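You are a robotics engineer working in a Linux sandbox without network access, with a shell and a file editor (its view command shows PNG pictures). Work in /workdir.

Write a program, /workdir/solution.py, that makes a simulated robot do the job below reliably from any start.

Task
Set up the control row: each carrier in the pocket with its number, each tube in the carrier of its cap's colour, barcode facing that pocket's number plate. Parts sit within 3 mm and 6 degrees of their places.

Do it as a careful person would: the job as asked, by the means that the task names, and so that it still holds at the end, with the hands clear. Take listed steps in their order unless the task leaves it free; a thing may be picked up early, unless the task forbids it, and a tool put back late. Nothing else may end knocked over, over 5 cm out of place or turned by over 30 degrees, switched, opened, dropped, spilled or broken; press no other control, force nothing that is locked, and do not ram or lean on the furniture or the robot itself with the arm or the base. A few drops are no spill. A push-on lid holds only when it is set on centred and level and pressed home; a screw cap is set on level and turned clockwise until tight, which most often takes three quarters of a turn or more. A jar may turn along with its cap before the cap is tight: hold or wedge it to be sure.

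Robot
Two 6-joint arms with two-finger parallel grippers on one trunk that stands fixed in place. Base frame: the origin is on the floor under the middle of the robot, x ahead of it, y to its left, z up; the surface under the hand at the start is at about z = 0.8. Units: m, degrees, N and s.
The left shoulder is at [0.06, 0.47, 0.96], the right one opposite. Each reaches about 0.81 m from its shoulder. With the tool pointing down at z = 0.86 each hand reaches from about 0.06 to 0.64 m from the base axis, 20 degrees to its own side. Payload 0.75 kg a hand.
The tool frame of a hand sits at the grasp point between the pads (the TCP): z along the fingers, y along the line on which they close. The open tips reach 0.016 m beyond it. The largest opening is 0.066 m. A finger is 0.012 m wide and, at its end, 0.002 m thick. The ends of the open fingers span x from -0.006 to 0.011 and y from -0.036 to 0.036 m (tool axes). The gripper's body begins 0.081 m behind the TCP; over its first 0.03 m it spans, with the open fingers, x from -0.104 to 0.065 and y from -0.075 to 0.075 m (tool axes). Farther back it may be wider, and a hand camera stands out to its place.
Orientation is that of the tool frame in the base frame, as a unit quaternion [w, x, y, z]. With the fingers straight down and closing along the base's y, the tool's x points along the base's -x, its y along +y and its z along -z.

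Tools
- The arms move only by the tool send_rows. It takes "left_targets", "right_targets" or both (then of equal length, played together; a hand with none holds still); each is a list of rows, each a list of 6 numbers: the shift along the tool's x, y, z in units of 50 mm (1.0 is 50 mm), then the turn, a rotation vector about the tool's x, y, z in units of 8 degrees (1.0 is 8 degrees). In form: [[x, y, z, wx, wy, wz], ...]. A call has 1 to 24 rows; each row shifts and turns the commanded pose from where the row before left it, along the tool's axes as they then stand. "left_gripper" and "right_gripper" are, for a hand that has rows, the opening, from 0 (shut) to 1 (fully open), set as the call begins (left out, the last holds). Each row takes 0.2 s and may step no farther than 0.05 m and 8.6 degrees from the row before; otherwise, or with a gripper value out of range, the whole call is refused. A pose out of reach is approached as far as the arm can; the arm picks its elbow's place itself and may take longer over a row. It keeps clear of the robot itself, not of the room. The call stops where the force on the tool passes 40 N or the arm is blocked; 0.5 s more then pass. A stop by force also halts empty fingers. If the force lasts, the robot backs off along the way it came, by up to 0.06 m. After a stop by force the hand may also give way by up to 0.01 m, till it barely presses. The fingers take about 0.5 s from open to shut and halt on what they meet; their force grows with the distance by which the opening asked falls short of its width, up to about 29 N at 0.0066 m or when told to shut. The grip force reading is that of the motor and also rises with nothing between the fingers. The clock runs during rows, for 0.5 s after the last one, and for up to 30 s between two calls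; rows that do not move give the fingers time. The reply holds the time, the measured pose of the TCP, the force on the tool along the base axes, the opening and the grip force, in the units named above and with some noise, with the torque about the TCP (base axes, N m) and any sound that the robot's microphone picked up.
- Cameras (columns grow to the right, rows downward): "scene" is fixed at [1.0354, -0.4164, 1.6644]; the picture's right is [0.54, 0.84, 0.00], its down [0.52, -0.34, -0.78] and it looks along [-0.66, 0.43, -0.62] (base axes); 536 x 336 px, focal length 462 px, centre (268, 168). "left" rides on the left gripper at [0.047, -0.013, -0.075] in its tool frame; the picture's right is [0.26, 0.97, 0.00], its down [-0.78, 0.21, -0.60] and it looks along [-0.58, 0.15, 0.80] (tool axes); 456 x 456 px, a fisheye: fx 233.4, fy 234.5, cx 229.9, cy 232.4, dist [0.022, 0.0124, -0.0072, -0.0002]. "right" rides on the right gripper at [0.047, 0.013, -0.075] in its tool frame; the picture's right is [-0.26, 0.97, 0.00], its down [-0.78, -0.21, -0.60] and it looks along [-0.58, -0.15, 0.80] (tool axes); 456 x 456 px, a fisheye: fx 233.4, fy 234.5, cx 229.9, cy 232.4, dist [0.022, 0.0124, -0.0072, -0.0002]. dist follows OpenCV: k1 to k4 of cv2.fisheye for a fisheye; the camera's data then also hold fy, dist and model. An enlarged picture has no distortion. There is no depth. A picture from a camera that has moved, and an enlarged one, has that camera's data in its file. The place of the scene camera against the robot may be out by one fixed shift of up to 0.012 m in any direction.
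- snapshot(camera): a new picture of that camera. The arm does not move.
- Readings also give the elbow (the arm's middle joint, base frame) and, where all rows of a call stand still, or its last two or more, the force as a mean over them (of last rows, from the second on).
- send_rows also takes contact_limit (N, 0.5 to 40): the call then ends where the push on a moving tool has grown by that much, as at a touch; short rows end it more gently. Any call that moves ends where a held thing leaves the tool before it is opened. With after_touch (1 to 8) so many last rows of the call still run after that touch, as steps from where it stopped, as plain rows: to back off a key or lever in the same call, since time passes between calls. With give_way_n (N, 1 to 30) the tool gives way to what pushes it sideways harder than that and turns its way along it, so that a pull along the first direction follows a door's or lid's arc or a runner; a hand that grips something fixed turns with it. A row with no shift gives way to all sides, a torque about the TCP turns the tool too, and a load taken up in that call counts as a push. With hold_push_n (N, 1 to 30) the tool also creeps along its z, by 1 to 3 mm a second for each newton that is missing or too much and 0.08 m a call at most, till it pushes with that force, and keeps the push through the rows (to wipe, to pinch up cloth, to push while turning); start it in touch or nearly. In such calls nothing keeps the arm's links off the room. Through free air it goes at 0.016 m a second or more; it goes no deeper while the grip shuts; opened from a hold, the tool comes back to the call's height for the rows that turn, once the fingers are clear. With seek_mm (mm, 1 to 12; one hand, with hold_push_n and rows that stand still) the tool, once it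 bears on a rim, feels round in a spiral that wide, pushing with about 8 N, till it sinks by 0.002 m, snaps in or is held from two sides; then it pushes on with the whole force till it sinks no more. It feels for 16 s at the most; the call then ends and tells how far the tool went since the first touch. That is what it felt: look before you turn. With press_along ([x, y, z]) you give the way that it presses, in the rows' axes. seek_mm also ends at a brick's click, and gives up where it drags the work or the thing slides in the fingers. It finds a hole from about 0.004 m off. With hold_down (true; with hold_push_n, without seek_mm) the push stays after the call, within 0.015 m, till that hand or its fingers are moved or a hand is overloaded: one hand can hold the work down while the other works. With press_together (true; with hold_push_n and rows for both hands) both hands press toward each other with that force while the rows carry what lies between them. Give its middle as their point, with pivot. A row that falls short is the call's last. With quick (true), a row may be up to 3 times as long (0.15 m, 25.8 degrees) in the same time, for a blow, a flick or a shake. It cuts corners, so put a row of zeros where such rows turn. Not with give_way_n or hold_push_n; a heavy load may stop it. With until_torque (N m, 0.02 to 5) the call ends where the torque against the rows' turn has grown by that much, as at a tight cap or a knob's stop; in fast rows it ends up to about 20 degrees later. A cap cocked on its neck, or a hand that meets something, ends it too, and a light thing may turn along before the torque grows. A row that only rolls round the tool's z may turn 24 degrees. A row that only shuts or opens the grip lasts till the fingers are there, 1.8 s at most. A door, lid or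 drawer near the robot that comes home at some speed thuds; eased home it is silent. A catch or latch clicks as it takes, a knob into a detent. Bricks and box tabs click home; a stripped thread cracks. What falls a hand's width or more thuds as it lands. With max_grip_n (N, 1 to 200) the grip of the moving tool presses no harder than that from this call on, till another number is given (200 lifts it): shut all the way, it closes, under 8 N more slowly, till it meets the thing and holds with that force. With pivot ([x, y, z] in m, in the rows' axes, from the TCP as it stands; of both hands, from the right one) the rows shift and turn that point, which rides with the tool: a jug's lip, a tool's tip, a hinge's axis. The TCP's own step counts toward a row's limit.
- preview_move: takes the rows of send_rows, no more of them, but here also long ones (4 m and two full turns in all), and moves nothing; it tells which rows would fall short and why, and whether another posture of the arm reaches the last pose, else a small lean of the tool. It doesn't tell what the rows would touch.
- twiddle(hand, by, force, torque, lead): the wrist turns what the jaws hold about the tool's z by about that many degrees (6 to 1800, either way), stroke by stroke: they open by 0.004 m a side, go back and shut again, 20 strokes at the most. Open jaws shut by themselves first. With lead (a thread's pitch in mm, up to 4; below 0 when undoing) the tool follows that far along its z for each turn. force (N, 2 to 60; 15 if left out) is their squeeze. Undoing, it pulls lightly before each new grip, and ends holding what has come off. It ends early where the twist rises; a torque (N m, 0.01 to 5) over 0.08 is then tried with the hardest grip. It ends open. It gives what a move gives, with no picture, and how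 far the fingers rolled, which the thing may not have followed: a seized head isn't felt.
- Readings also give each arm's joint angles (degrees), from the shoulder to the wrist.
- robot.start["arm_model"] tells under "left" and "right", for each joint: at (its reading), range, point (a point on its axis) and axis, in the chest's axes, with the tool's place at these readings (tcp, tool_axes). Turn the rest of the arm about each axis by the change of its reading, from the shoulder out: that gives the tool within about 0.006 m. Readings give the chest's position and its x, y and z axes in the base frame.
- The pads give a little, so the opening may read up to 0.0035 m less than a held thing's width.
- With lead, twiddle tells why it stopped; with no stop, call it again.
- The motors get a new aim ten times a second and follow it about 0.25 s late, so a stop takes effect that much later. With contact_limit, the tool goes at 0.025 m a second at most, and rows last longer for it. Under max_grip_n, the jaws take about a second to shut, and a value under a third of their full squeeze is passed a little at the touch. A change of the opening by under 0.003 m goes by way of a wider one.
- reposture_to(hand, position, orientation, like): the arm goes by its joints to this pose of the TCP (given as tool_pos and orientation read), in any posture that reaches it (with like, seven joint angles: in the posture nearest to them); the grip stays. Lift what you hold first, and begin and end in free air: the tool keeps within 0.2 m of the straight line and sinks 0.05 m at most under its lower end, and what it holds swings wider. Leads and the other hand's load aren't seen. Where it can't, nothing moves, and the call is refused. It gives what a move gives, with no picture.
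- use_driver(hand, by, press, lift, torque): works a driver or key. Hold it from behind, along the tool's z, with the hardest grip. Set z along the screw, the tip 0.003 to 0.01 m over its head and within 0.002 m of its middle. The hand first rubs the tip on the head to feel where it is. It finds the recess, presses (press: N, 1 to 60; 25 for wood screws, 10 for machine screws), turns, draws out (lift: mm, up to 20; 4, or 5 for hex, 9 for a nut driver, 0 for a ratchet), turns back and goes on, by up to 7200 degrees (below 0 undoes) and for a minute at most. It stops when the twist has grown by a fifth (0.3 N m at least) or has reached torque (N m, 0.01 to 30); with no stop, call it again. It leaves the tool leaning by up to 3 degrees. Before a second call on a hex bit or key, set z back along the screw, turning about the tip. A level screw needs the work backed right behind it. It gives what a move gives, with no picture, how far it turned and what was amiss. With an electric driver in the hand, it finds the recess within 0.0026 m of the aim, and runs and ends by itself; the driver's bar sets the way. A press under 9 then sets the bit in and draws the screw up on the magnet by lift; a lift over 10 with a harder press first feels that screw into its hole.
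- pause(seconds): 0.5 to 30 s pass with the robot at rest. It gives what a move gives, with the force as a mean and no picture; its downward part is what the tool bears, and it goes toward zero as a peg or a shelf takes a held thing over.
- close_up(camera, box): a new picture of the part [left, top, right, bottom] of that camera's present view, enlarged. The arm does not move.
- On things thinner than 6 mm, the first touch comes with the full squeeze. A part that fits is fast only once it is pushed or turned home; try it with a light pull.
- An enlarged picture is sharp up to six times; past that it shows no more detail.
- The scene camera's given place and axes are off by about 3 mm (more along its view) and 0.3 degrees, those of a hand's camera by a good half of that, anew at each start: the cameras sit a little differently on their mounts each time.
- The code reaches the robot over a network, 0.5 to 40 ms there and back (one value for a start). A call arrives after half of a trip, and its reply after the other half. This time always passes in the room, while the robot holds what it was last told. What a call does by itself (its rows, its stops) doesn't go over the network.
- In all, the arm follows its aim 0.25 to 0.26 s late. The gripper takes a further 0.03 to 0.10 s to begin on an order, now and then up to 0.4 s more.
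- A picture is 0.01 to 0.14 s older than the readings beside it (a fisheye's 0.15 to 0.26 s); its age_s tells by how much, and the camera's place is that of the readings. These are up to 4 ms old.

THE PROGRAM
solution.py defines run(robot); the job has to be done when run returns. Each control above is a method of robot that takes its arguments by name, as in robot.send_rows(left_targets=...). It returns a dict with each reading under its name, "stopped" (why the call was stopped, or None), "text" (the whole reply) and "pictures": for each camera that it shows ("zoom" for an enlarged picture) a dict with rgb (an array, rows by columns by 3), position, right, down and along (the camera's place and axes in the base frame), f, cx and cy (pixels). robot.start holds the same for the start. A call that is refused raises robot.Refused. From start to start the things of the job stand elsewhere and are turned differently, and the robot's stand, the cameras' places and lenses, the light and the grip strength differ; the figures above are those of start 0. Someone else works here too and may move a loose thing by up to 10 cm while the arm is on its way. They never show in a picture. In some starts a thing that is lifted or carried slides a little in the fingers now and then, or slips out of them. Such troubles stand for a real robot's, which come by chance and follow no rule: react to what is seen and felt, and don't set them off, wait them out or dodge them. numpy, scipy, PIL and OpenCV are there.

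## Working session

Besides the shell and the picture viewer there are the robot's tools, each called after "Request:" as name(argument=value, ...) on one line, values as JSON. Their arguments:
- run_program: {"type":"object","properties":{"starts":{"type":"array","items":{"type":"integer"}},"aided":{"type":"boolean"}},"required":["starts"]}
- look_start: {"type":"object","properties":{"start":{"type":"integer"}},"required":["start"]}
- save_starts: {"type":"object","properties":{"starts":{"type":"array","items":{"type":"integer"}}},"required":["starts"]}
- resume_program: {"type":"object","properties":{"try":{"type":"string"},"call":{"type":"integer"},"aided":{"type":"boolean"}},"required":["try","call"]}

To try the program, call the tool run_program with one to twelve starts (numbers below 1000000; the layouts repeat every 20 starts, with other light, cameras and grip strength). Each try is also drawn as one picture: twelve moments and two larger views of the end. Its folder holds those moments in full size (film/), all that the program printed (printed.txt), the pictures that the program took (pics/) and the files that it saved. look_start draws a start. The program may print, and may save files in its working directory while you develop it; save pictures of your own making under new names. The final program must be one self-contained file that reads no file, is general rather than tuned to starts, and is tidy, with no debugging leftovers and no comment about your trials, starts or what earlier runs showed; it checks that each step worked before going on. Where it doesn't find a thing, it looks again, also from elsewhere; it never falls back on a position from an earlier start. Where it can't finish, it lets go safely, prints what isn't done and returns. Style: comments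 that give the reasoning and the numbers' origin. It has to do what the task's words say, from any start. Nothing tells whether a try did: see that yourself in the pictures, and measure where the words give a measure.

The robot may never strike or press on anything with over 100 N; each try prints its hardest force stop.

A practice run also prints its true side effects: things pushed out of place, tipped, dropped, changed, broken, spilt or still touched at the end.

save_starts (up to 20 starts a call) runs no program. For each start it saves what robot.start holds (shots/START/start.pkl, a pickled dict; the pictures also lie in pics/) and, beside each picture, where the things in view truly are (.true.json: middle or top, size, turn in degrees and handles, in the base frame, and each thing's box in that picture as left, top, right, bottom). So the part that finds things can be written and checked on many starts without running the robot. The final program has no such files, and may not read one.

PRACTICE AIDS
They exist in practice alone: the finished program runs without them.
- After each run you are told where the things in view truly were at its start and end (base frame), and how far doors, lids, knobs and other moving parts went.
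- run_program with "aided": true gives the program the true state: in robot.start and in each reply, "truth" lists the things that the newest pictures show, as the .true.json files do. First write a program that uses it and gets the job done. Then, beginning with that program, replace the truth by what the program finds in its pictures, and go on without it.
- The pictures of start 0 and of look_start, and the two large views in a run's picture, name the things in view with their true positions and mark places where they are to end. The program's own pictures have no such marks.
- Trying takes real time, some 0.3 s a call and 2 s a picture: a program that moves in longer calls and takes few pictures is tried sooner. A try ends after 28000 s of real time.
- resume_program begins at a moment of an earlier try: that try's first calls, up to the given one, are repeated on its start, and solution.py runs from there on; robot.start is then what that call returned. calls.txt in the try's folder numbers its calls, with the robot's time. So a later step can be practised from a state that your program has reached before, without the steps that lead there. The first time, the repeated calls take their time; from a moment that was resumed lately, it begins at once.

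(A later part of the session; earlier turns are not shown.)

Request:
run_program(starts=[2004,2005,2006,2007,2008,2009,2010,2011,2012,2013,2014,2015], aided=false)

```text
start 2004: the program ran to its end; ended at 466 s after 379 calls; force stops 0; side effects: none; picture: runs/036_start2004/film.png
truly, at the start (base frame, m): red banded carrier middle [0.445, 0.212, 0.823], turned -88.0 degrees; yellow banded carrier middle [0.541, 0.202, 0.823], turned 39.0 degrees; green banded carrier middle [0.402, 0.15, 0.823], turned -1.0 degrees; blue banded carrier middle [0.403, 0.041, 0.823], turned -140.0 degrees; grey banded carrier middle [0.414, -0.069, 0.823], turned 49.0 degrees; red capped control tube middle [0.355, -0.128, 0.845], turned -40.0 degrees; yellow capped control tube middle [0.355, -0.216, 0.845], turned -125.0 degrees; green capped control tube middle [0.355, -0.084, 0.845], turned -80.0 degrees; blue capped control tube middle [0.355, -0.172, 0.845], turned -155.0 degrees; far left drawer middle [0.428, -0.056, 0.626], slid to 0.0 (shut 0.0, open 0.36)
truly, at the end (base frame, m): red banded carrier middle [0.516, 0.085, 0.828], turned -94.0 degrees; yellow banded carrier middle [0.509, 0.029, 0.828], turned 18.0 degrees; green banded carrier middle [0.505, -0.029, 0.828], turned 7.0 degrees; blue banded carrier middle [0.509, -0.088, 0.828], turned -131.0 degrees; grey banded carrier middle [0.516, -0.146, 0.828], turned -22.0 degrees; red capped control tube middle [0.516, 0.084, 0.863], turned -91.0 degrees; yellow capped control tube middle [0.51, 0.028, 0.863], turned -91.0 degrees; green capped control tube middle [0.504, -0.028, 0.863], turned -93.0 degrees; blue capped control tube middle [0.51, -0.088, 0.863], turned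 -91.0 degrees; flat-top tube carrier middle [0.609, -0.596, 0.913], turned -65.0 degrees; sample tube middle [0.66, -0.589, 0.946], turned -30.0 degrees; funnel-mouth tube carrier middle [0.66, -0.589, 0.913], turned -80.0 degrees
truly, parts that move: far left drawer slides from 0 (shut) to 360 (open) mm: 0 at the start, 0 to 0 on the way, 0 at the end
The control row is set up.

start 2005: the program ran to its end; ended at 466 s after 377 calls; force stops 0; side effects: none; picture: runs/036_start2005/film.png
truly, at the start (base frame, m): red banded carrier middle [0.347, 0.131, 0.823], turned 63.0 degrees; yellow banded carrier middle [0.364, 0.264, 0.823], turned -145.0 degrees; green banded carrier middle [0.368, -0.15, 0.823], turned -36.0 degrees; blue banded carrier middle [0.28, 0.103, 0.823], turned -112.0 degrees; grey banded carrier middle [0.349, 0.057, 0.823], turned -126.0 degrees; red capped control tube middle [0.305, -0.078, 0.845], turned -40.0 degrees; yellow capped control tube middle [0.305, -0.166, 0.845], turned -125.0 degrees; green capped control tube middle [0.305, -0.034, 0.845], turned -80.0 degrees; blue capped control tube middle [0.305, -0.122, 0.845], turned -155.0 degrees; far left drawer middle [0.378, -0.006, 0.626], slid to 0.0 (shut 0.0, open 0.36)
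truly, at the end (base frame, m): red banded carrier middle [0.468, 0.135, 0.828], turned 77.0 degrees; yellow banded carrier middle [0.458, 0.078, 0.828], turned -164.0 degrees; green banded carrier middle [0.456, 0.02, 0.828], turned -56.0 degrees; blue banded carrier middle [0.459, -0.037, 0.828], turned -128.0 degrees; grey banded carrier middle [0.468, -0.095, 0.828], turned -127.0 degrees; red capped control tube middle [0.468, 0.136, 0.863], turned -90.0 degrees; yellow capped control tube middle [0.458, 0.078, 0.863], turned -90.0 degrees; green capped control tube middle [0.457, 0.02, 0.863], turned -90.0 degrees; blue capped control tube middle [0.46, -0.037, 0.863], turned -90.0 degrees; flat-top tube carrier middle [0.559, -0.546, 0.913], turned -65.0 degrees; sample tube middle [0.61, -0.539, 0.946], turned -30.0 degrees; funnel-mouth tube carrier middle [0.61, -0.539, 0.913], turned -80.0 degrees
truly, parts that move: far left drawer slides from 0 (shut) to 360 (open) mm: 0 at the start, 0 to 0 on the way, 0 at the end; middle left drawer slides from 0 (shut) to 360 (open) mm: 0 at the start, 0 to 0 on the way, 0 at the end
Trouble: the right arm did not get there (stopped in row 7 (right hand): the held thing left the tool; the commanded pose is now the measured one).
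The control row is set up.

start 2006: the program ran to its end; ended at 544 s after 398 calls; force stops 0; side effects: none; picture: runs/036_start2006/film.png
truly, at the start (base frame, m): red banded carrier middle [0.364, 0.016, 0.823], turned -2.0 degrees; yellow banded carrier middle [0.284, 0.029, 0.823], turned 166.0 degrees; green banded carrier middle [0.36, -0.049, 0.823], turned 31.0 degrees; blue banded carrier middle [0.301, 0.141, 0.823], turned -35.0 degrees; grey banded carrier middle [0.388, 0.187, 0.823], turned 147.0 degrees; red capped control tube middle [0.305, -0.128, 0.845], turned -40.0 degrees; yellow capped control tube middle [0.305, -0.216, 0.845], turned -125.0 degrees; green capped control tube middle [0.305, -0.084, 0.845], turned -80.0 degrees; blue capped control tube middle [0.305, -0.172, 0.845], turned -155.0 degrees; far left drawer middle [0.378, -0.056, 0.626], slid to 0.0 (shut 0.0, open 0.36)
truly, at the end (base frame, m): red banded carrier middle [0.468, 0.085, 0.828], turned 40.0 degrees; yellow banded carrier middle [0.459, 0.027, 0.828], turned 178.0 degrees; green banded carrier middle [0.456, -0.031, 0.828], turned 48.0 degrees; blue banded carrier middle [0.458, -0.088, 0.828], turned -76.0 degrees; grey banded carrier middle [0.468, -0.145, 0.828], turned 107.0 degrees; red capped control tube middle [0.469, 0.085, 0.863], turned -91.0 degrees; yellow capped control tube middle [0.459, 0.026, 0.863], turned -91.0 degrees; green capped control tube middle [0.457, -0.03, 0.863], turned -90.0 degrees; blue capped control tube middle [0.457, -0.088, 0.863], turned -89.0 degrees; flat-top tube carrier middle [0.559, -0.596, 0.913], turned -65.0 degrees; sample tube middle [0.61, -0.589, 0.946], turned -30.0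 degrees; funnel-mouth tube carrier middle [0.61, -0.589, 0.913], turned -80.0 degrees
truly, parts that move: far left drawer slides from 0 (shut) to 360 (open) mm: 0 at the start, 0 to 0 on the way, 0 at the end
Trouble: the red carrier is not where it was.
The control row is set up.

start 2007: the program ran to its end; ended at 516 s after 384 calls; force stops 0; side effects: none; picture: runs/036_start2007/film.png
truly, at the start (base frame, m): red banded carrier middle [0.419, -0.213, 0.823], turned 8.0 degrees; yellow banded carrier middle [0.494, 0.229, 0.823], turned -19.0 degrees; green banded carrier middle [0.405, -0.025, 0.823], turned -100.0 degrees; blue banded carrier middle [0.416, 0.11, 0.823], turned 86.0 degrees; grey banded carrier middle [0.341, 0.137, 0.823], turned 149.0 degrees; red capped control tube middle [0.355, -0.128, 0.845], turned -40.0 degrees; yellow capped control tube middle [0.355, -0.216, 0.845], turned -125.0 degrees; green capped control tube middle [0.355, -0.084, 0.845], turned -80.0 degrees; blue capped control tube middle [0.355, -0.172, 0.845], turned -155.0 degrees
truly, at the end (base frame, m): red banded carrier middle [0.517, 0.086, 0.828], turned 45.0 degrees; yellow banded carrier middle [0.509, 0.029, 0.828], turned -13.0 degrees; green banded carrier middle [0.506, -0.029, 0.828], turned -84.0 degrees; blue banded carrier middle [0.509, -0.087, 0.828], turned 47.0 degrees; grey banded carrier middle [0.518, -0.145, 0.828], turned 139.0 degrees; red capped control tube middle [0.516, 0.086, 0.863], turned -90.0 degrees; yellow capped control tube middle [0.509, 0.03, 0.863], turned -90.0 degrees; green capped control tube middle [0.506, -0.029, 0.863], turned -90.0 degrees; blue capped control tube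 middle [0.509, -0.088, 0.863], turned -91.0 degrees; flat-top tube carrier middle [0.609, -0.596, 0.913], turned -65.0 degrees; sample tube middle [0.66, -0.589, 0.946], turned -30.0 degrees; funnel-mouth tube carrier middle [0.66, -0.589, 0.913], turned -80.0 degrees
truly, parts that move: far left drawer slides from 0 (shut) to 360 (open) mm: 0 at the start, 0 to 0 on the way, 0 at the end; middle left drawer slides from 0 (shut) to 360 (open) mm: 0 at the start, 0 to 0 on the way, 0 at the end
The control row is set up.

start 2008: the program ran to its end; ended at 525 s after 392 calls; force stops 0; side effects: none; picture: runs/036_start2008/film.png
truly, at the start (base frame, m): red banded carrier middle [0.377, 0.039, 0.823], turned -66.0 degrees; yellow banded carrier middle [0.33, 0.184, 0.823], turned 82.0 degrees; green banded carrier middle [0.365, 0.124, 0.823], turned 173.0 degrees; blue banded carrier middle [0.308, -0.046, 0.823], turned -83.0 degrees; grey banded carrier middle [0.428, 0.182, 0.823], turned -41.0 degrees; red capped control tube middle [0.355, -0.128, 0.845], turned -40.0 degrees; yellow capped control tube middle [0.355, -0.216, 0.845], turned -125.0 degrees; green capped control tube middle [0.355, -0.084, 0.845], turned -80.0 degrees; blue capped control tube middle [0.355, -0.172, 0.845], turned -155.0 degrees; far left drawer middle [0.428, -0.056, 0.626], slid to 0.0 (shut 0.0, open 0.36)
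truly, at the end (base frame, m): red banded carrier middle [0.518, 0.086, 0.828], turned -57.0 degrees; yellow banded carrier middle [0.509, 0.028, 0.828], turned 86.0 degrees; green banded carrier middle [0.506, -0.029, 0.828], turned 169.0 degrees; blue banded carrier middle [0.509, -0.088, 0.828], turned -103.0 degrees; grey banded carrier middle [0.517, -0.146, 0.828], turned -66.0 degrees; red capped control tube middle [0.519, 0.086, 0.863], turned -90.0 degrees; yellow capped control tube middle [0.51, 0.028, 0.863], turned -91.0 degrees; green capped control tube middle [0.506, -0.029, 0.863], turned -90.0 degrees; blue capped control tube middle [0.509, -0.088, 0.863], turned -89.0 degrees; flat-top tube carrier middle [0.609, -0.596, 0.913], turned -65.0 degrees; sample tube middle [0.66, -0.589, 0.946], turned -30.0 degrees; funnel-mouth tube carrier middle [0.66, -0.589, 0.913], turned -80.0 degrees
truly, parts that move: far left drawer slides from 0 (shut) to 360 (open) mm: 0 at the start, 0 to 0 on the way, 0 at the end
The control row is set up.

start 2009: the program ran to its end; ended at 481 s after 365 calls; force stops 0; side effects: none; picture: runs/036_start2009/film.png
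truly, at the start (base frame, m): red banded carrier middle [0.475, 0.12, 0.823], turned 24.0 degrees; yellow banded carrier middle [0.545, 0.213, 0.823], turned -16.0 degrees; green banded carrier middle [0.454, 0.022, 0.823], turned -119.0 degrees; blue banded carrier middle [0.431, 0.185, 0.823], turned 105.0 degrees; grey banded carrier middle [0.383, 0.109, 0.823], turned 145.0 degrees; red capped control tube middle [0.405, -0.078, 0.845], turned -40.0 degrees; yellow capped control tube middle [0.405, -0.166, 0.845], turned -125.0 degrees; green capped control tube middle [0.405, -0.034, 0.845], turned -80.0 degrees; blue capped control tube middle [0.405, -0.122, 0.845], turned -155.0 degrees; far left drawer middle [0.478, -0.006, 0.626], slid to 0.0 (shut 0.0, open 0.36)
truly, at the end (base frame, m): red banded carrier middle [0.568, 0.134, 0.828], turned 31.0 degrees; yellow banded carrier middle [0.559, 0.078, 0.828], turned -4.0 degrees; green banded carrier middle [0.556, 0.019, 0.828], turned -124.0 degrees; blue banded carrier middle [0.557, -0.038, 0.828], turned 115.0 degrees; grey banded carrier middle [0.568, -0.095, 0.828], turned 124.0 degrees; red capped control tube middle [0.567, 0.134, 0.863], turned -92.0 degrees; yellow capped control tube middle [0.559, 0.078, 0.863], turned -89.0 degrees; green capped control tube middle [0.555, 0.018, 0.863], turned -92.0 degrees; blue capped control tube middle [0.557, -0.038, 0.863], turned -90.0 degrees; flat-top tube carrier middle [0.659, -0.546, 0.913], turned -65.0 degrees; sample tube middle [0.71, -0.539, 0.946], turned -30.0 degrees
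truly, parts that move: far left drawer slides from 0 (shut) to 360 (open) mm: 0 at the start, 0 to 0 on the way, 0 at the end; middle left drawer slides from 0 (shut) to 360 (open) mm: 0 at the start, 0 to 0 on the way, 0 at the end
The control row is set up.

start 2010: the program ran to its end; ended at 479 s after 348 calls; force stops 0; side effects: none; picture: runs/036_start2010/film.png
truly, at the start (base frame, m): red banded carrier middle [0.443, -0.276, 0.823], turned -90.0 degrees; yellow banded carrier middle [0.38, 0.145, 0.823], turned 24.0 degrees; green banded carrier middle [0.39, -0.04, 0.823], turned -102.0 degrees; blue banded carrier middle [0.482, 0.141, 0.823], turned 11.0 degrees; grey banded carrier middle [0.352, 0.051, 0.823], turned -30.0 degrees; red capped control tube middle [0.355, -0.178, 0.845], turned -40.0 degrees; yellow capped control tube middle [0.355, -0.266, 0.845], turned -125.0 degrees; green capped control tube middle [0.355, -0.134, 0.845], turned -80.0 degrees; blue capped control tube middle [0.355, -0.222, 0.845], turned -155.0 degrees; far left drawer middle [0.428, -0.106, 0.626], slid to 0.0 (shut 0.0, open 0.36)
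truly, at the end (base frame, m): red banded carrier middle [0.517, 0.037, 0.828], turned -96.0 degrees; yellow banded carrier middle [0.509, -0.023, 0.828], turned 38.0 degrees; green banded carrier middle [0.505, -0.081, 0.828], turned -106.0 degrees; blue banded carrier middle [0.509, -0.138, 0.828], turned -3.0 degrees; grey banded carrier middle [0.517, -0.196, 0.828], turned -45.0 degrees; red capped control tube middle [0.517, 0.038, 0.863], turned -89.0 degrees; yellow capped control tube middle [0.509, -0.024, 0.863], turned -90.0 degrees; green capped control tube middle [0.505, -0.081, 0.863], turned -91.0 degrees; blue capped control tube middle [0.509, -0.137, 0.863], turned -89.0 degrees; sample tube middle [0.66, -0.639, 0.946], turned -30.0 degrees
truly, parts that move: far left drawer slides from 0 (shut) to 360 (open) mm: 0 at the start, 0 to 0 on the way, 0 at the end; middle left drawer slides from 0 (shut) to 360 (open) mm: 0 at the start, 0 to 0 on the way, 0 at the end
The control row is set up.

start 2011: the program ran to its end; ended at 514 s after 396 calls; force stops 0; side effects: none; picture: runs/036_start2011/film.png
truly, at the start (base frame, m): red banded carrier middle [0.298, 0.153, 0.823], turned -177.0 degrees; yellow banded carrier middle [0.371, 0.14, 0.823], turned -15.0 degrees; green banded carrier middle [0.306, 0.075, 0.823], turned -75.0 degrees; blue banded carrier middle [0.353, -0.032, 0.823], turned 112.0 degrees; grey banded carrier middle [0.463, 0.245, 0.823], turned -32.0 degrees; red capped control tube middle [0.305, -0.078, 0.845], turned -40.0 degrees; yellow capped control tube middle [0.305, -0.166, 0.845], turned -125.0 degrees; green capped control tube middle [0.305, -0.034, 0.845], turned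 -80.0 degrees; blue capped control tube middle [0.305, -0.122, 0.845], turned -155.0 degrees; far left drawer middle [0.378, -0.006, 0.626], slid to 0.0 (shut 0.0, open 0.36)
truly, at the end (base frame, m): red banded carrier middle [0.468, 0.136, 0.828], turned 171.0 degrees; yellow banded carrier middle [0.459, 0.078, 0.828], turned -47.0 degrees; green banded carrier middle [0.456, 0.019, 0.828], turned -64.0 degrees; blue banded carrier middle [0.459, -0.037, 0.828], turned 39.0 degrees; grey banded carrier middle [0.467, -0.096, 0.828], turned -68.0 degrees; red capped control tube middle [0.469, 0.137, 0.863], turned -90.0 degrees; yellow capped control tube middle [0.46, 0.078, 0.863], turned -88.0 degrees; green capped control tube middle [0.456, 0.019, 0.863], turned -91.0 degrees; blue capped control tube middle [0.459, -0.037, 0.863], turned -90.0 degrees; flat-top tube carrier middle [0.559, -0.546, 0.913], turned -65.0 degrees; sample tube middle [0.61, -0.539, 0.946], turned -30.0 degrees; funnel-mouth tube carrier middle [0.61, -0.539, 0.913], turned -80.0 degrees
truly, parts that move: far left drawer slides from 0 (shut) to 360 (open) mm: 0 at the start, 0 to 0 on the way, 0 at the end; middle left drawer slides from 0 (shut) to 360 (open) mm: 0 at the start, 0 to 0 on the way, 0 at the end
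Trouble: the red carrier is not where it was.
Trouble: the right arm did not get there (stopped in row 9 (right hand): the held thing left the tool; the commanded pose is now the measured one).
The control row is set up.

start 2012: the program ran to its end; ended at 485 s after 376 calls; force stops 0; side effects: none; picture: runs/036_start2012/film.png
truly, at the start (base frame, m): red banded carrier middle [0.326, 0.05, 0.823], turned -116.0 degrees; yellow banded carrier middle [0.269, 0.192, 0.823], turned 87.0 degrees; green banded carrier middle [0.418, -0.183, 0.823], turned 175.0 degrees; blue banded carrier middle [0.382, 0.132, 0.823], turned 138.0 degrees; grey banded carrier middle [0.364, 0.228, 0.823], turned -67.0 degrees; red capped control tube middle [0.305, -0.078, 0.845], turned -40.0 degrees; yellow capped control tube middle [0.305, -0.166, 0.845], turned -125.0 degrees; green capped control tube middle [0.305, -0.034, 0.845], turned -80.0 degrees; blue capped control tube middle [0.305, -0.122, 0.845], turned -155.0 degrees
truly, at the end (base frame, m): red banded carrier middle [0.466, 0.136, 0.828], turned -100.0 degrees; yellow banded carrier middle [0.459, 0.078, 0.828], turned 83.0 degrees; green banded carrier middle [0.456, 0.019, 0.828], turned 174.0 degrees; blue banded carrier middle [0.458, -0.037, 0.828], turned 159.0 degrees; grey banded carrier middle [0.468, -0.096, 0.828], turned -93.0 degrees; red capped control tube middle [0.466, 0.136, 0.863], turned -90.0 degrees; yellow capped control tube middle [0.459, 0.078, 0.863], turned -90.0 degrees; green capped control tube middle [0.457, 0.019, 0.863], turned -90.0 degrees; blue capped control tube middle [0.457, -0.037, 0.863], turned -91.0 degrees; flat-top tube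 carrier middle [0.559, -0.546, 0.913], turned -65.0 degrees; sample tube middle [0.61, -0.539, 0.946], turned -30.0 degrees; funnel-mouth tube carrier middle [0.61, -0.539, 0.913], turned -80.0 degrees
truly, parts that move: middle left drawer slides from 0 (shut) to 360 (open) mm: 0 at the start, 0 to 0 on the way, 0 at the end; far left drawer slides from 0 (shut) to 360 (open) mm: 0 at the start, 0 to 0 on the way, 0 at the end
The control row is set up.

start 2013: the program ran to its end; ended at 430 s after 342 calls; force stops 0; side effects: none; picture: runs/036_start2013/film.png
truly, at the start (base frame, m): red banded carrier middle [0.427, 0.223, 0.823], turned -9.0 degrees; yellow banded carrier middle [0.292, 0.037, 0.823], turned -139.0 degrees; green banded carrier middle [0.369, 0.089, 0.823], turned 78.0 degrees; blue banded carrier middle [0.31, 0.257, 0.823], turned 44.0 degrees; grey banded carrier middle [0.315, 0.174, 0.823], turned -104.0 degrees; red capped control tube middle [0.305, -0.078, 0.845], turned -40.0 degrees; yellow capped control tube middle [0.305, -0.166, 0.845], turned -125.0 degrees; green capped control tube middle [0.305, -0.034, 0.845], turned -80.0 degrees; blue capped control tube middle [0.305, -0.122, 0.845], turned -155.0 degrees; far left drawer middle [0.378, -0.006, 0.626], slid to 0.0 (shut 0.0, open 0.36)
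truly, at the end (base frame, m): red banded carrier middle [0.467, 0.135, 0.828], turned -14.0 degrees; yellow banded carrier middle [0.457, 0.079, 0.828], turned -143.0 degrees; green banded carrier middle [0.455, 0.02, 0.828], turned 68.0 degrees; blue banded carrier middle [0.457, -0.039, 0.828], turned 56.0 degrees; grey banded carrier middle [0.468, -0.096, 0.828], turned -158.0 degrees; red capped control tube middle [0.468, 0.135, 0.863], turned -90.0 degrees; yellow capped control tube middle [0.457, 0.079, 0.863], turned -89.0 degrees; green capped control tube middle [0.456, 0.021, 0.863], turned -91.0 degrees; blue capped control tube middle [0.457, -0.04, 0.863], turned -89.0 degrees; flat-top tube carrier middle [0.559, -0.546, 0.913], turned -65.0 degrees; sample tube middle [0.61, -0.539, 0.946], turned -30.0 degrees; funnel-mouth tube carrier middle [0.61, -0.539, 0.913], turned -80.0 degrees
truly, parts that move: far left drawer slides from 0 (shut) to 360 (open) mm: 0 at the start, 0 to 0 on the way, 0 at the end; middle left drawer slides from 0 (shut) to 360 (open) mm: 0 at the start, 0 to 0 on the way, 0 at the end
The control row is set up.

start 2014: the program ran to its end; ended at 512 s after 397 calls; force stops 0; side effects: none; picture: runs/036_start2014/film.png
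truly, at the start (base frame, m): red banded carrier middle [0.35, 0.188, 0.823], turned 138.0 degrees; yellow banded carrier middle [0.46, 0.209, 0.823], turned 134.0 degrees; green banded carrier middle [0.454, -0.153, 0.823], turned -52.0 degrees; blue banded carrier middle [0.346, 0.035, 0.823], turned 78.0 degrees; grey banded carrier middle [0.553, 0.223, 0.823], turned 89.0 degrees; red capped control tube middle [0.355, -0.078, 0.845], turned -40.0 degrees; yellow capped control tube middle [0.355, -0.166, 0.845], turned -125.0 degrees; green capped control tube middle [0.355, -0.034, 0.845], turned -80.0 degrees; blue capped control tube middle [0.355, -0.122, 0.845], turned -155.0 degrees; flat-top tube carrier middle [0.609, -0.546, 0.913], turned -65.0 degrees
truly, at the end (base frame, m): red banded carrier middle [0.518, 0.136, 0.828], turned 143.0 degrees; yellow banded carrier middle [0.509, 0.078, 0.828], turned 116.0 degrees; green banded carrier middle [0.506, 0.02, 0.828], turned -56.0 degrees; blue banded carrier middle [0.507, -0.037, 0.828], turned 100.0 degrees; grey banded carrier middle [0.517, -0.095, 0.828], turned 51.0 degrees; red capped control tube middle [0.518, 0.136, 0.863], turned -91.0 degrees; yellow capped control tube middle [0.509, 0.078, 0.863], turned -88.0 degrees; green capped control tube middle [0.507, 0.02, 0.863], turned -92.0 degrees; blue capped control tube middle [0.507, -0.036, 0.863], turned -90.0 degrees; flat-top tube carrier middle [0.609, -0.546, 0.913], turned -65.0 degrees; sample tube middle [0.66, -0.539, 0.946], turned -30.0 degrees; funnel-mouth tube carrier middle [0.66, -0.539, 0.913], turned -80.0 degrees
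truly, parts that move: far left drawer slides from 0 (shut) to 360 (open) mm: 0 at the start, 0 to 0 on the way, 0 at the end; middle left drawer slides from 0 (shut) to 360 (open) mm: 0 at the start, 0 to 0 on the way, 0 at the end
The control row is set up.

start 2015: the program ran to its end; ended at 516 s after 385 calls; force stops 0; side effects: none; picture: runs/036_start2015/film.png
truly, at the start (base frame, m): red banded carrier middle [0.373, -0.167, 0.823], turned -27.0 degrees; yellow banded carrier middle [0.301, 0.245, 0.823], turned 127.0 degrees; green banded carrier middle [0.418, 0.225, 0.823], turned 8.0 degrees; blue banded carrier middle [0.282, 0.163, 0.823], turned 81.0 degrees; grey banded carrier middle [0.356, 0.124, 0.823], turned 68.0 degrees; red capped control tube middle [0.305, -0.078, 0.845], turned -40.0 degrees; yellow capped control tube middle [0.305, -0.166, 0.845], turned -125.0 degrees; green capped control tube middle [0.305, -0.034, 0.845], turned -80.0 degrees; blue capped control tube middle [0.305, -0.122, 0.845], turned -155.0 degrees
truly, at the end (base frame, m): red banded carrier middle [0.468, 0.135, 0.828], turned -15.0 degrees; yellow banded carrier middle [0.459, 0.077, 0.828], turned 123.0 degrees; green banded carrier middle [0.456, 0.019, 0.828], turned -10.0 degrees; blue banded carrier middle [0.458, -0.039, 0.828], turned 106.0 degrees; grey banded carrier middle [0.469, -0.096, 0.828], turned 29.0 degrees; red capped control tube middle [0.467, 0.135, 0.863], turned -90.0 degrees; yellow capped control tube middle [0.459, 0.077, 0.863], turned -91.0 degrees; green capped control tube middle [0.455, 0.02, 0.863], turned -91.0 degrees; blue capped control tube middle [0.458, -0.04, 0.863],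 turned -90.0 degrees; flat-top tube carrier middle [0.559, -0.546, 0.913], turned -65.0 degrees; sample tube middle [0.61, -0.539, 0.946], turned -30.0 degrees; funnel-mouth tube carrier middle [0.61, -0.539, 0.913], turned -80.0 degrees
truly, parts that move: middle left drawer slides from 0 (shut) to 360 (open) mm: 0 at the start, 0 to 0 on the way, 0 at the end; far left drawer slides from 0 (shut) to 360 (open) mm: 0 at the start, 0 to 0 on the way, 0 at the end
The control row is set up.
```

```bash
cd /workdir && ls runs/036_start2004 && cat > measure036.py <<'EOF'
import numpy as np
P=dict(red=(12,116),yellow=(3,58),green=(0,0),blue=(3,-58),grey=(12,-116))
D={
2004:((355,-128),[(516,85),(509,29),(505,-29),(509,-88),(516,-146)],[(516,84,-91),(510,28,-91),(504,-28,-93),(510,-88,-91)]),
2005:((305,-78),[(468,135),(458,78),(456,20),(459,-37),(468,-95)],[(468,136,-90),(458,78,-90),(457,20,-90),(460,-37,-90)]),
2006:((305,-128),[(468,85),(459,27),(456,-31),(458,-88),(468,-145)],[(469,85,-91),(459,26,-91),(457,-30,-90),(457,-88,-89)]),
2007:((355,-128),[(517,86),(509,29),(506,-29),(509,-87),(518,-145)],[(516,86,-90),(509,30,-90),(506,-29,-90),(509,-88,-91)]),
2008:((355,-128),[(518,86),(509,28),(506,-29),(509,-88),(517,-146)],[(519,86,-90),(510,28,-91),(506,-29,-90),(509,-88,-89)]),
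2009:((405,-78),[(568,134),(559,78),(556,19),(557,-38),(568,-95)],[(567,134,-92),(559,78,-89),(555,18,-92),(557,-38,-90)]),
2010:((355,-178),[(517,37),(509,-23),(505,-81),(509,-138),(517,-196)],[(517,38,-89),(509,-24,-90),(505,-81,-91),(509,-137,-89)]),
2011:((305,-78),[(468,136),(459,78),(456,19),(459,-37),(467,-96)],[(469,137,-90),(460,78,-88),(456,19,-91),(459,-37,-90)]),
2012:((305,-78),[(466,136),(459,78),(456,19),(458,-37),(468,-96)],[(466,136,-90),(459,78,-90),(457,19,-90),(457,-37,-91)]),
2013:((305,-78),[(467,135),(457,79),(455,20),(457,-39),(468,-96)],[(468,135,-90),(457,79,-89),(456,21,-91),(457,-40,-89)]),
2014:((355,-78),[(518,136),(509,78),(506,20),(507,-37),(517,-95)],[(518,136,-91),(509,78,-88),(507,20,-92),(507,-36,-90)]),
2015:((305,-78),[(468,135),(459,77),(456,19),(458,-39),(469,-96)],[(467,135,-90),(459,77,-91),(455,20,-91),(458,-40,-90)]),
}
for s,(r,C,T) in D.items():
    o=np.array(r)+(150.6,97.7); pk=[o+p for p in P.values()]
    print(s,'carriers',[round(float(np.hypot(*(np.array(c)-p))),1) for c,p in zip(C,pk)],
      'tubes',[round(float(np.hypot(*(np.array(t[:2])-p))),1) for t,p in zip(T,pk)],
      'tube-carrier',[round(float(np.hypot(*(np.array(t[:2])-c))),1) for t,c in zip(T,C)],'turn',[t[2]+90 for t in T])
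EOF
python3 measure036.py; for s in 2005 2006 2011; do echo == $s; cat runs/036_start$s/printed.txt; grep -n -i "left the tool" runs/036_start$s/calls.txt | cut -c1-200; done; head -5 runs/036_start2005/calls.txt | cut -c1-200
```

```text
calls.txt
film
film.png
pics
printed.txt
solution.py
2004 carriers [1.7, 1.4, 1.4, 0.5, 1.6] tubes [2.3, 1.4, 2.8, 1.4] tube-carrier [1.0, 1.4, 1.4, 1.0] turn [-1, -1, -3, -1]
2005 carriers [0.8, 0.7, 0.5, 1.4, 1.4] tubes [0.5, 0.7, 1.4, 1.9] tube-carrier [1.0, 0.0, 1.0, 1.0] turn [0, 0, 0, 0]
2006 carriers [0.8, 0.8, 0.8, 0.7, 1.4] tubes [1.6, 1.7, 1.4, 1.6] tube-carrier [1.0, 1.0, 1.4, 1.0] turn [-1, -1, 0, 1]
2007 carriers [0.7, 1.4, 1.4, 1.4, 1.4] tubes [1.6, 2.3, 1.4, 0.5] tube-carrier [1.0, 1.0, 0.0, 1.0] turn [0, 0, 0, -1]
2008 carriers [0.5, 0.5, 1.4, 0.5, 0.7] tubes [1.4, 1.4, 1.4, 0.5] tube-carrier [1.0, 1.0, 0.0, 0.0] turn [0, -1, 0, 1]
2009 carriers [1.7, 0.5, 0.8, 1.6, 1.4] tubes [1.8, 0.5, 1.8, 1.6] tube-carrier [1.0, 0.0, 1.4, 0.0] turn [-2, 1, -2, 0]
2010 carriers [1.4, 0.8, 0.9, 0.5, 0.7] tubes [2.4, 1.7, 0.9, 1.4] tube-carrier [1.0, 1.0, 0.0, 1.0] turn [1, 0, -1, 1]
2011 carriers [0.5, 0.5, 0.8, 1.4, 0.7] tubes [1.9, 1.4, 0.8, 1.4] tube-carrier [1.4, 1.0, 0.0, 0.0] turn [0, 2, -1, 0]
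2012 carriers [1.6, 0.5, 0.8, 1.4, 0.5] tubes [1.6, 0.5, 1.6, 2.1] tube-carrier [0.0, 0.0, 1.0, 1.0] turn [0, 0, 0, -1]
2013 carriers [0.9, 2.1, 0.7, 1.7, 0.5] tubes [0.8, 2.1, 1.4, 2.3] tube-carrier [1.0, 0.0, 1.4, 1.0] turn [0, 1, -1, 1]
2014 carriers [0.5, 0.5, 0.5, 2.1, 1.4] tubes [0.5, 0.5, 1.4, 2.8] tube-carrier [0.0, 0.0, 1.0, 1.0] turn [-1, 2, -2, 0]
2015 carriers [0.8, 0.8, 0.8, 0.9, 1.4] tubes [0.9, 0.8, 0.7, 1.8] tube-carrier [1.0, 0.0, 1.4, 1.0] turn [0, -1, -1, 0]
== 2005
Trouble: the right arm did not get there (stopped in row 7 (right hand): the held thing left the tool; the commanded pose is now the measured one).
The control row is set up.
== 2006
Trouble: the red carrier is not where it was.
The control row is set up.
== 2011
Trouble: the red carrier is not where it was.
Trouble: the right arm did not get there (stopped in row 9 (right hand): the held thing left the tool; the commanded pose is now the measured one).
The control row is set up.
1 1.9 s reposture_to
2 3.4 s reposture_to
3 3.5 s snapshot
4 4.1 s close_up
5 4.8 s snapshot
```

View /workdir/runs/036_start2011/film.png

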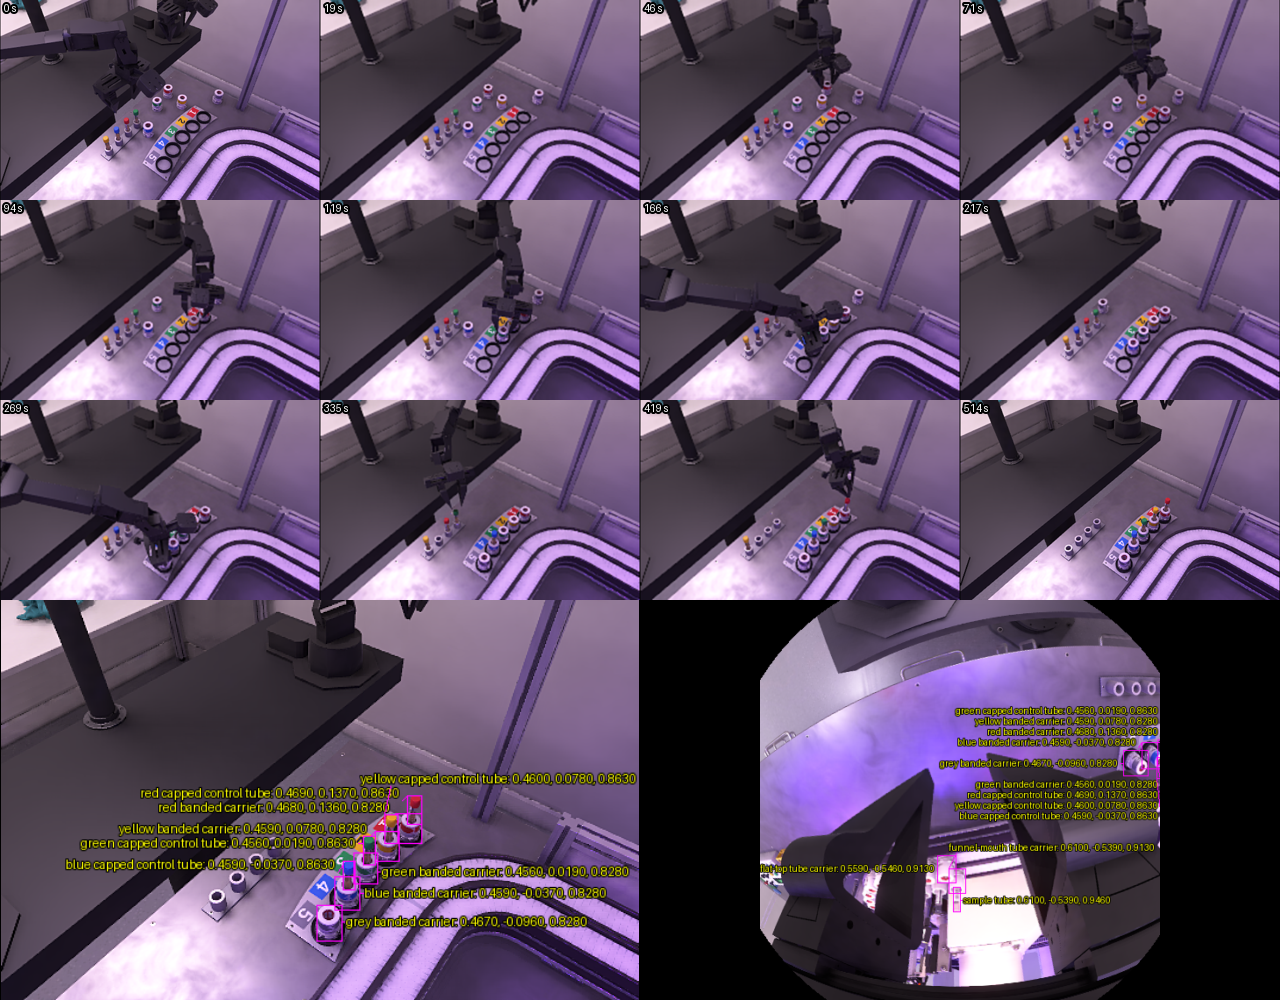

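View /workdir/runs/036_start2005/film.png

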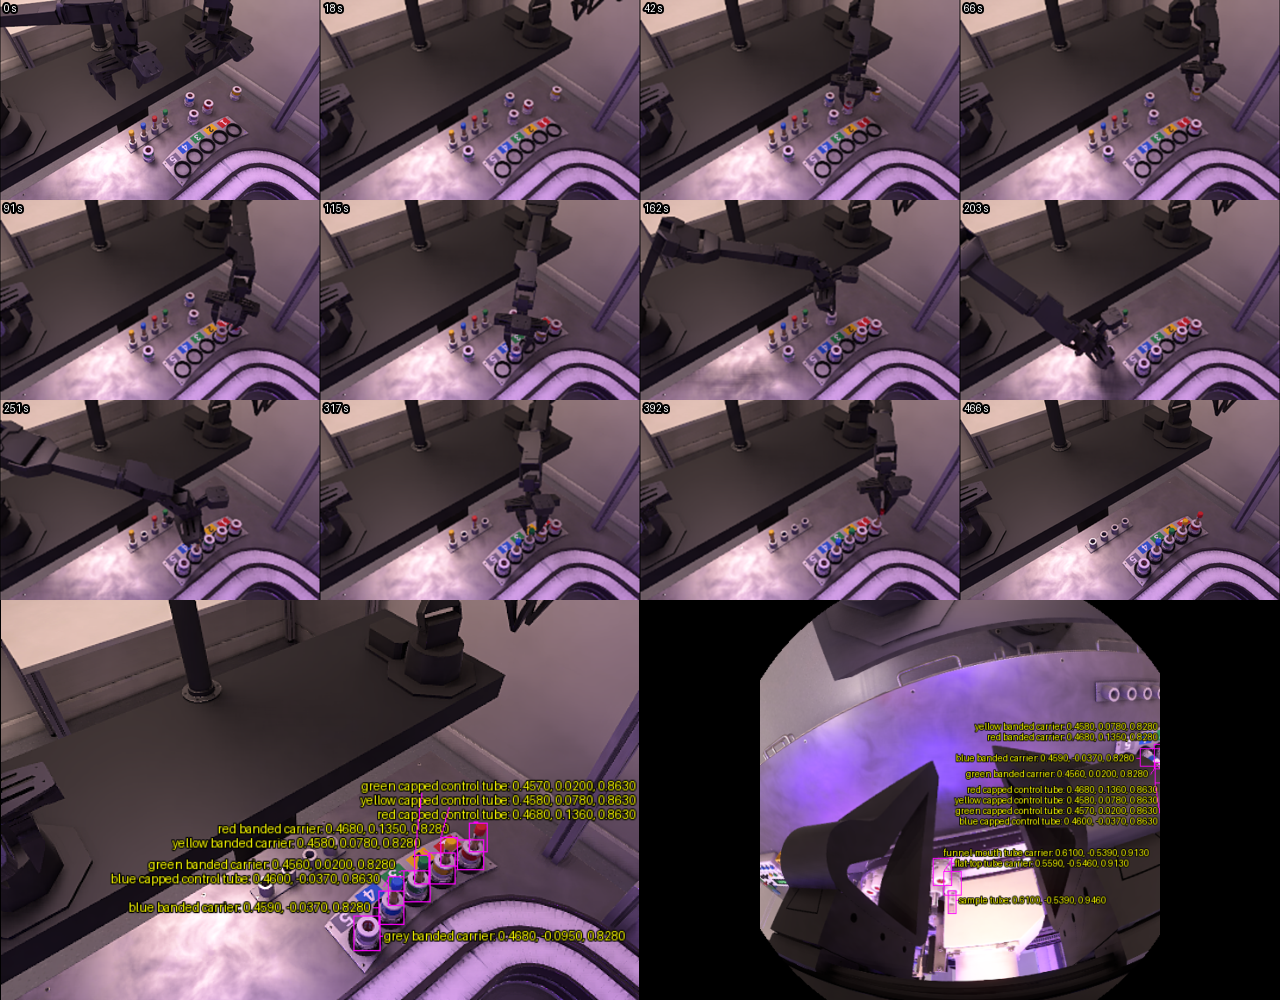

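```bash
cd /workdir && grep -n -i "number plate\|plates" solution.py | head -20; for s in 2005 2011; do echo == $s; grep -n -i "stop\|left\b" runs/036_start$s/calls.txt | head; ls runs/036_start$s/film; done
```

```text
1:"""Set up the control row: carriers into their pockets, tubes into their carriers, barcodes to the plates.
8:given in the row's frame: on the table under pocket 3, x from the number plates to the pockets, z up.
134:COLOURS = ("red", "yellow", "green", "blue", "grey")      # numbers 1 to 5, on bands and plates alike
146:PLATE_X = -44.0         # a number plate's middle, from its pocket's
279:    """A black ring with a chamfered bore, and its number plate."""
347:        """The turn that makes the barcode face the number plate."""
727:    """Find the five black rings with their coloured plates.
739:    change = np.linalg.inv(best_layout(marks, grid, range(-60, 61, 2)))      # the plates are on the robot's side
883:    return best if best and best.evidence > 14 else None        # more than plates and digits can mimic
== 2005
00_0s.png
01_18s.png
02_42s.png
03_66s.png
04_91s.png
05_115s.png
06_162s.png
07_203s.png
08_251s.png
09_317s.png
10_392s.png
11_466s.png
== 2011
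00_0s.png
01_19s.png
02_46s.png
03_71s.png
04_94s.png
05_119s.png
06_166s.png
07_217s.png
08_269s.png
09_335s.png
10_419s.png
11_514s.png
```

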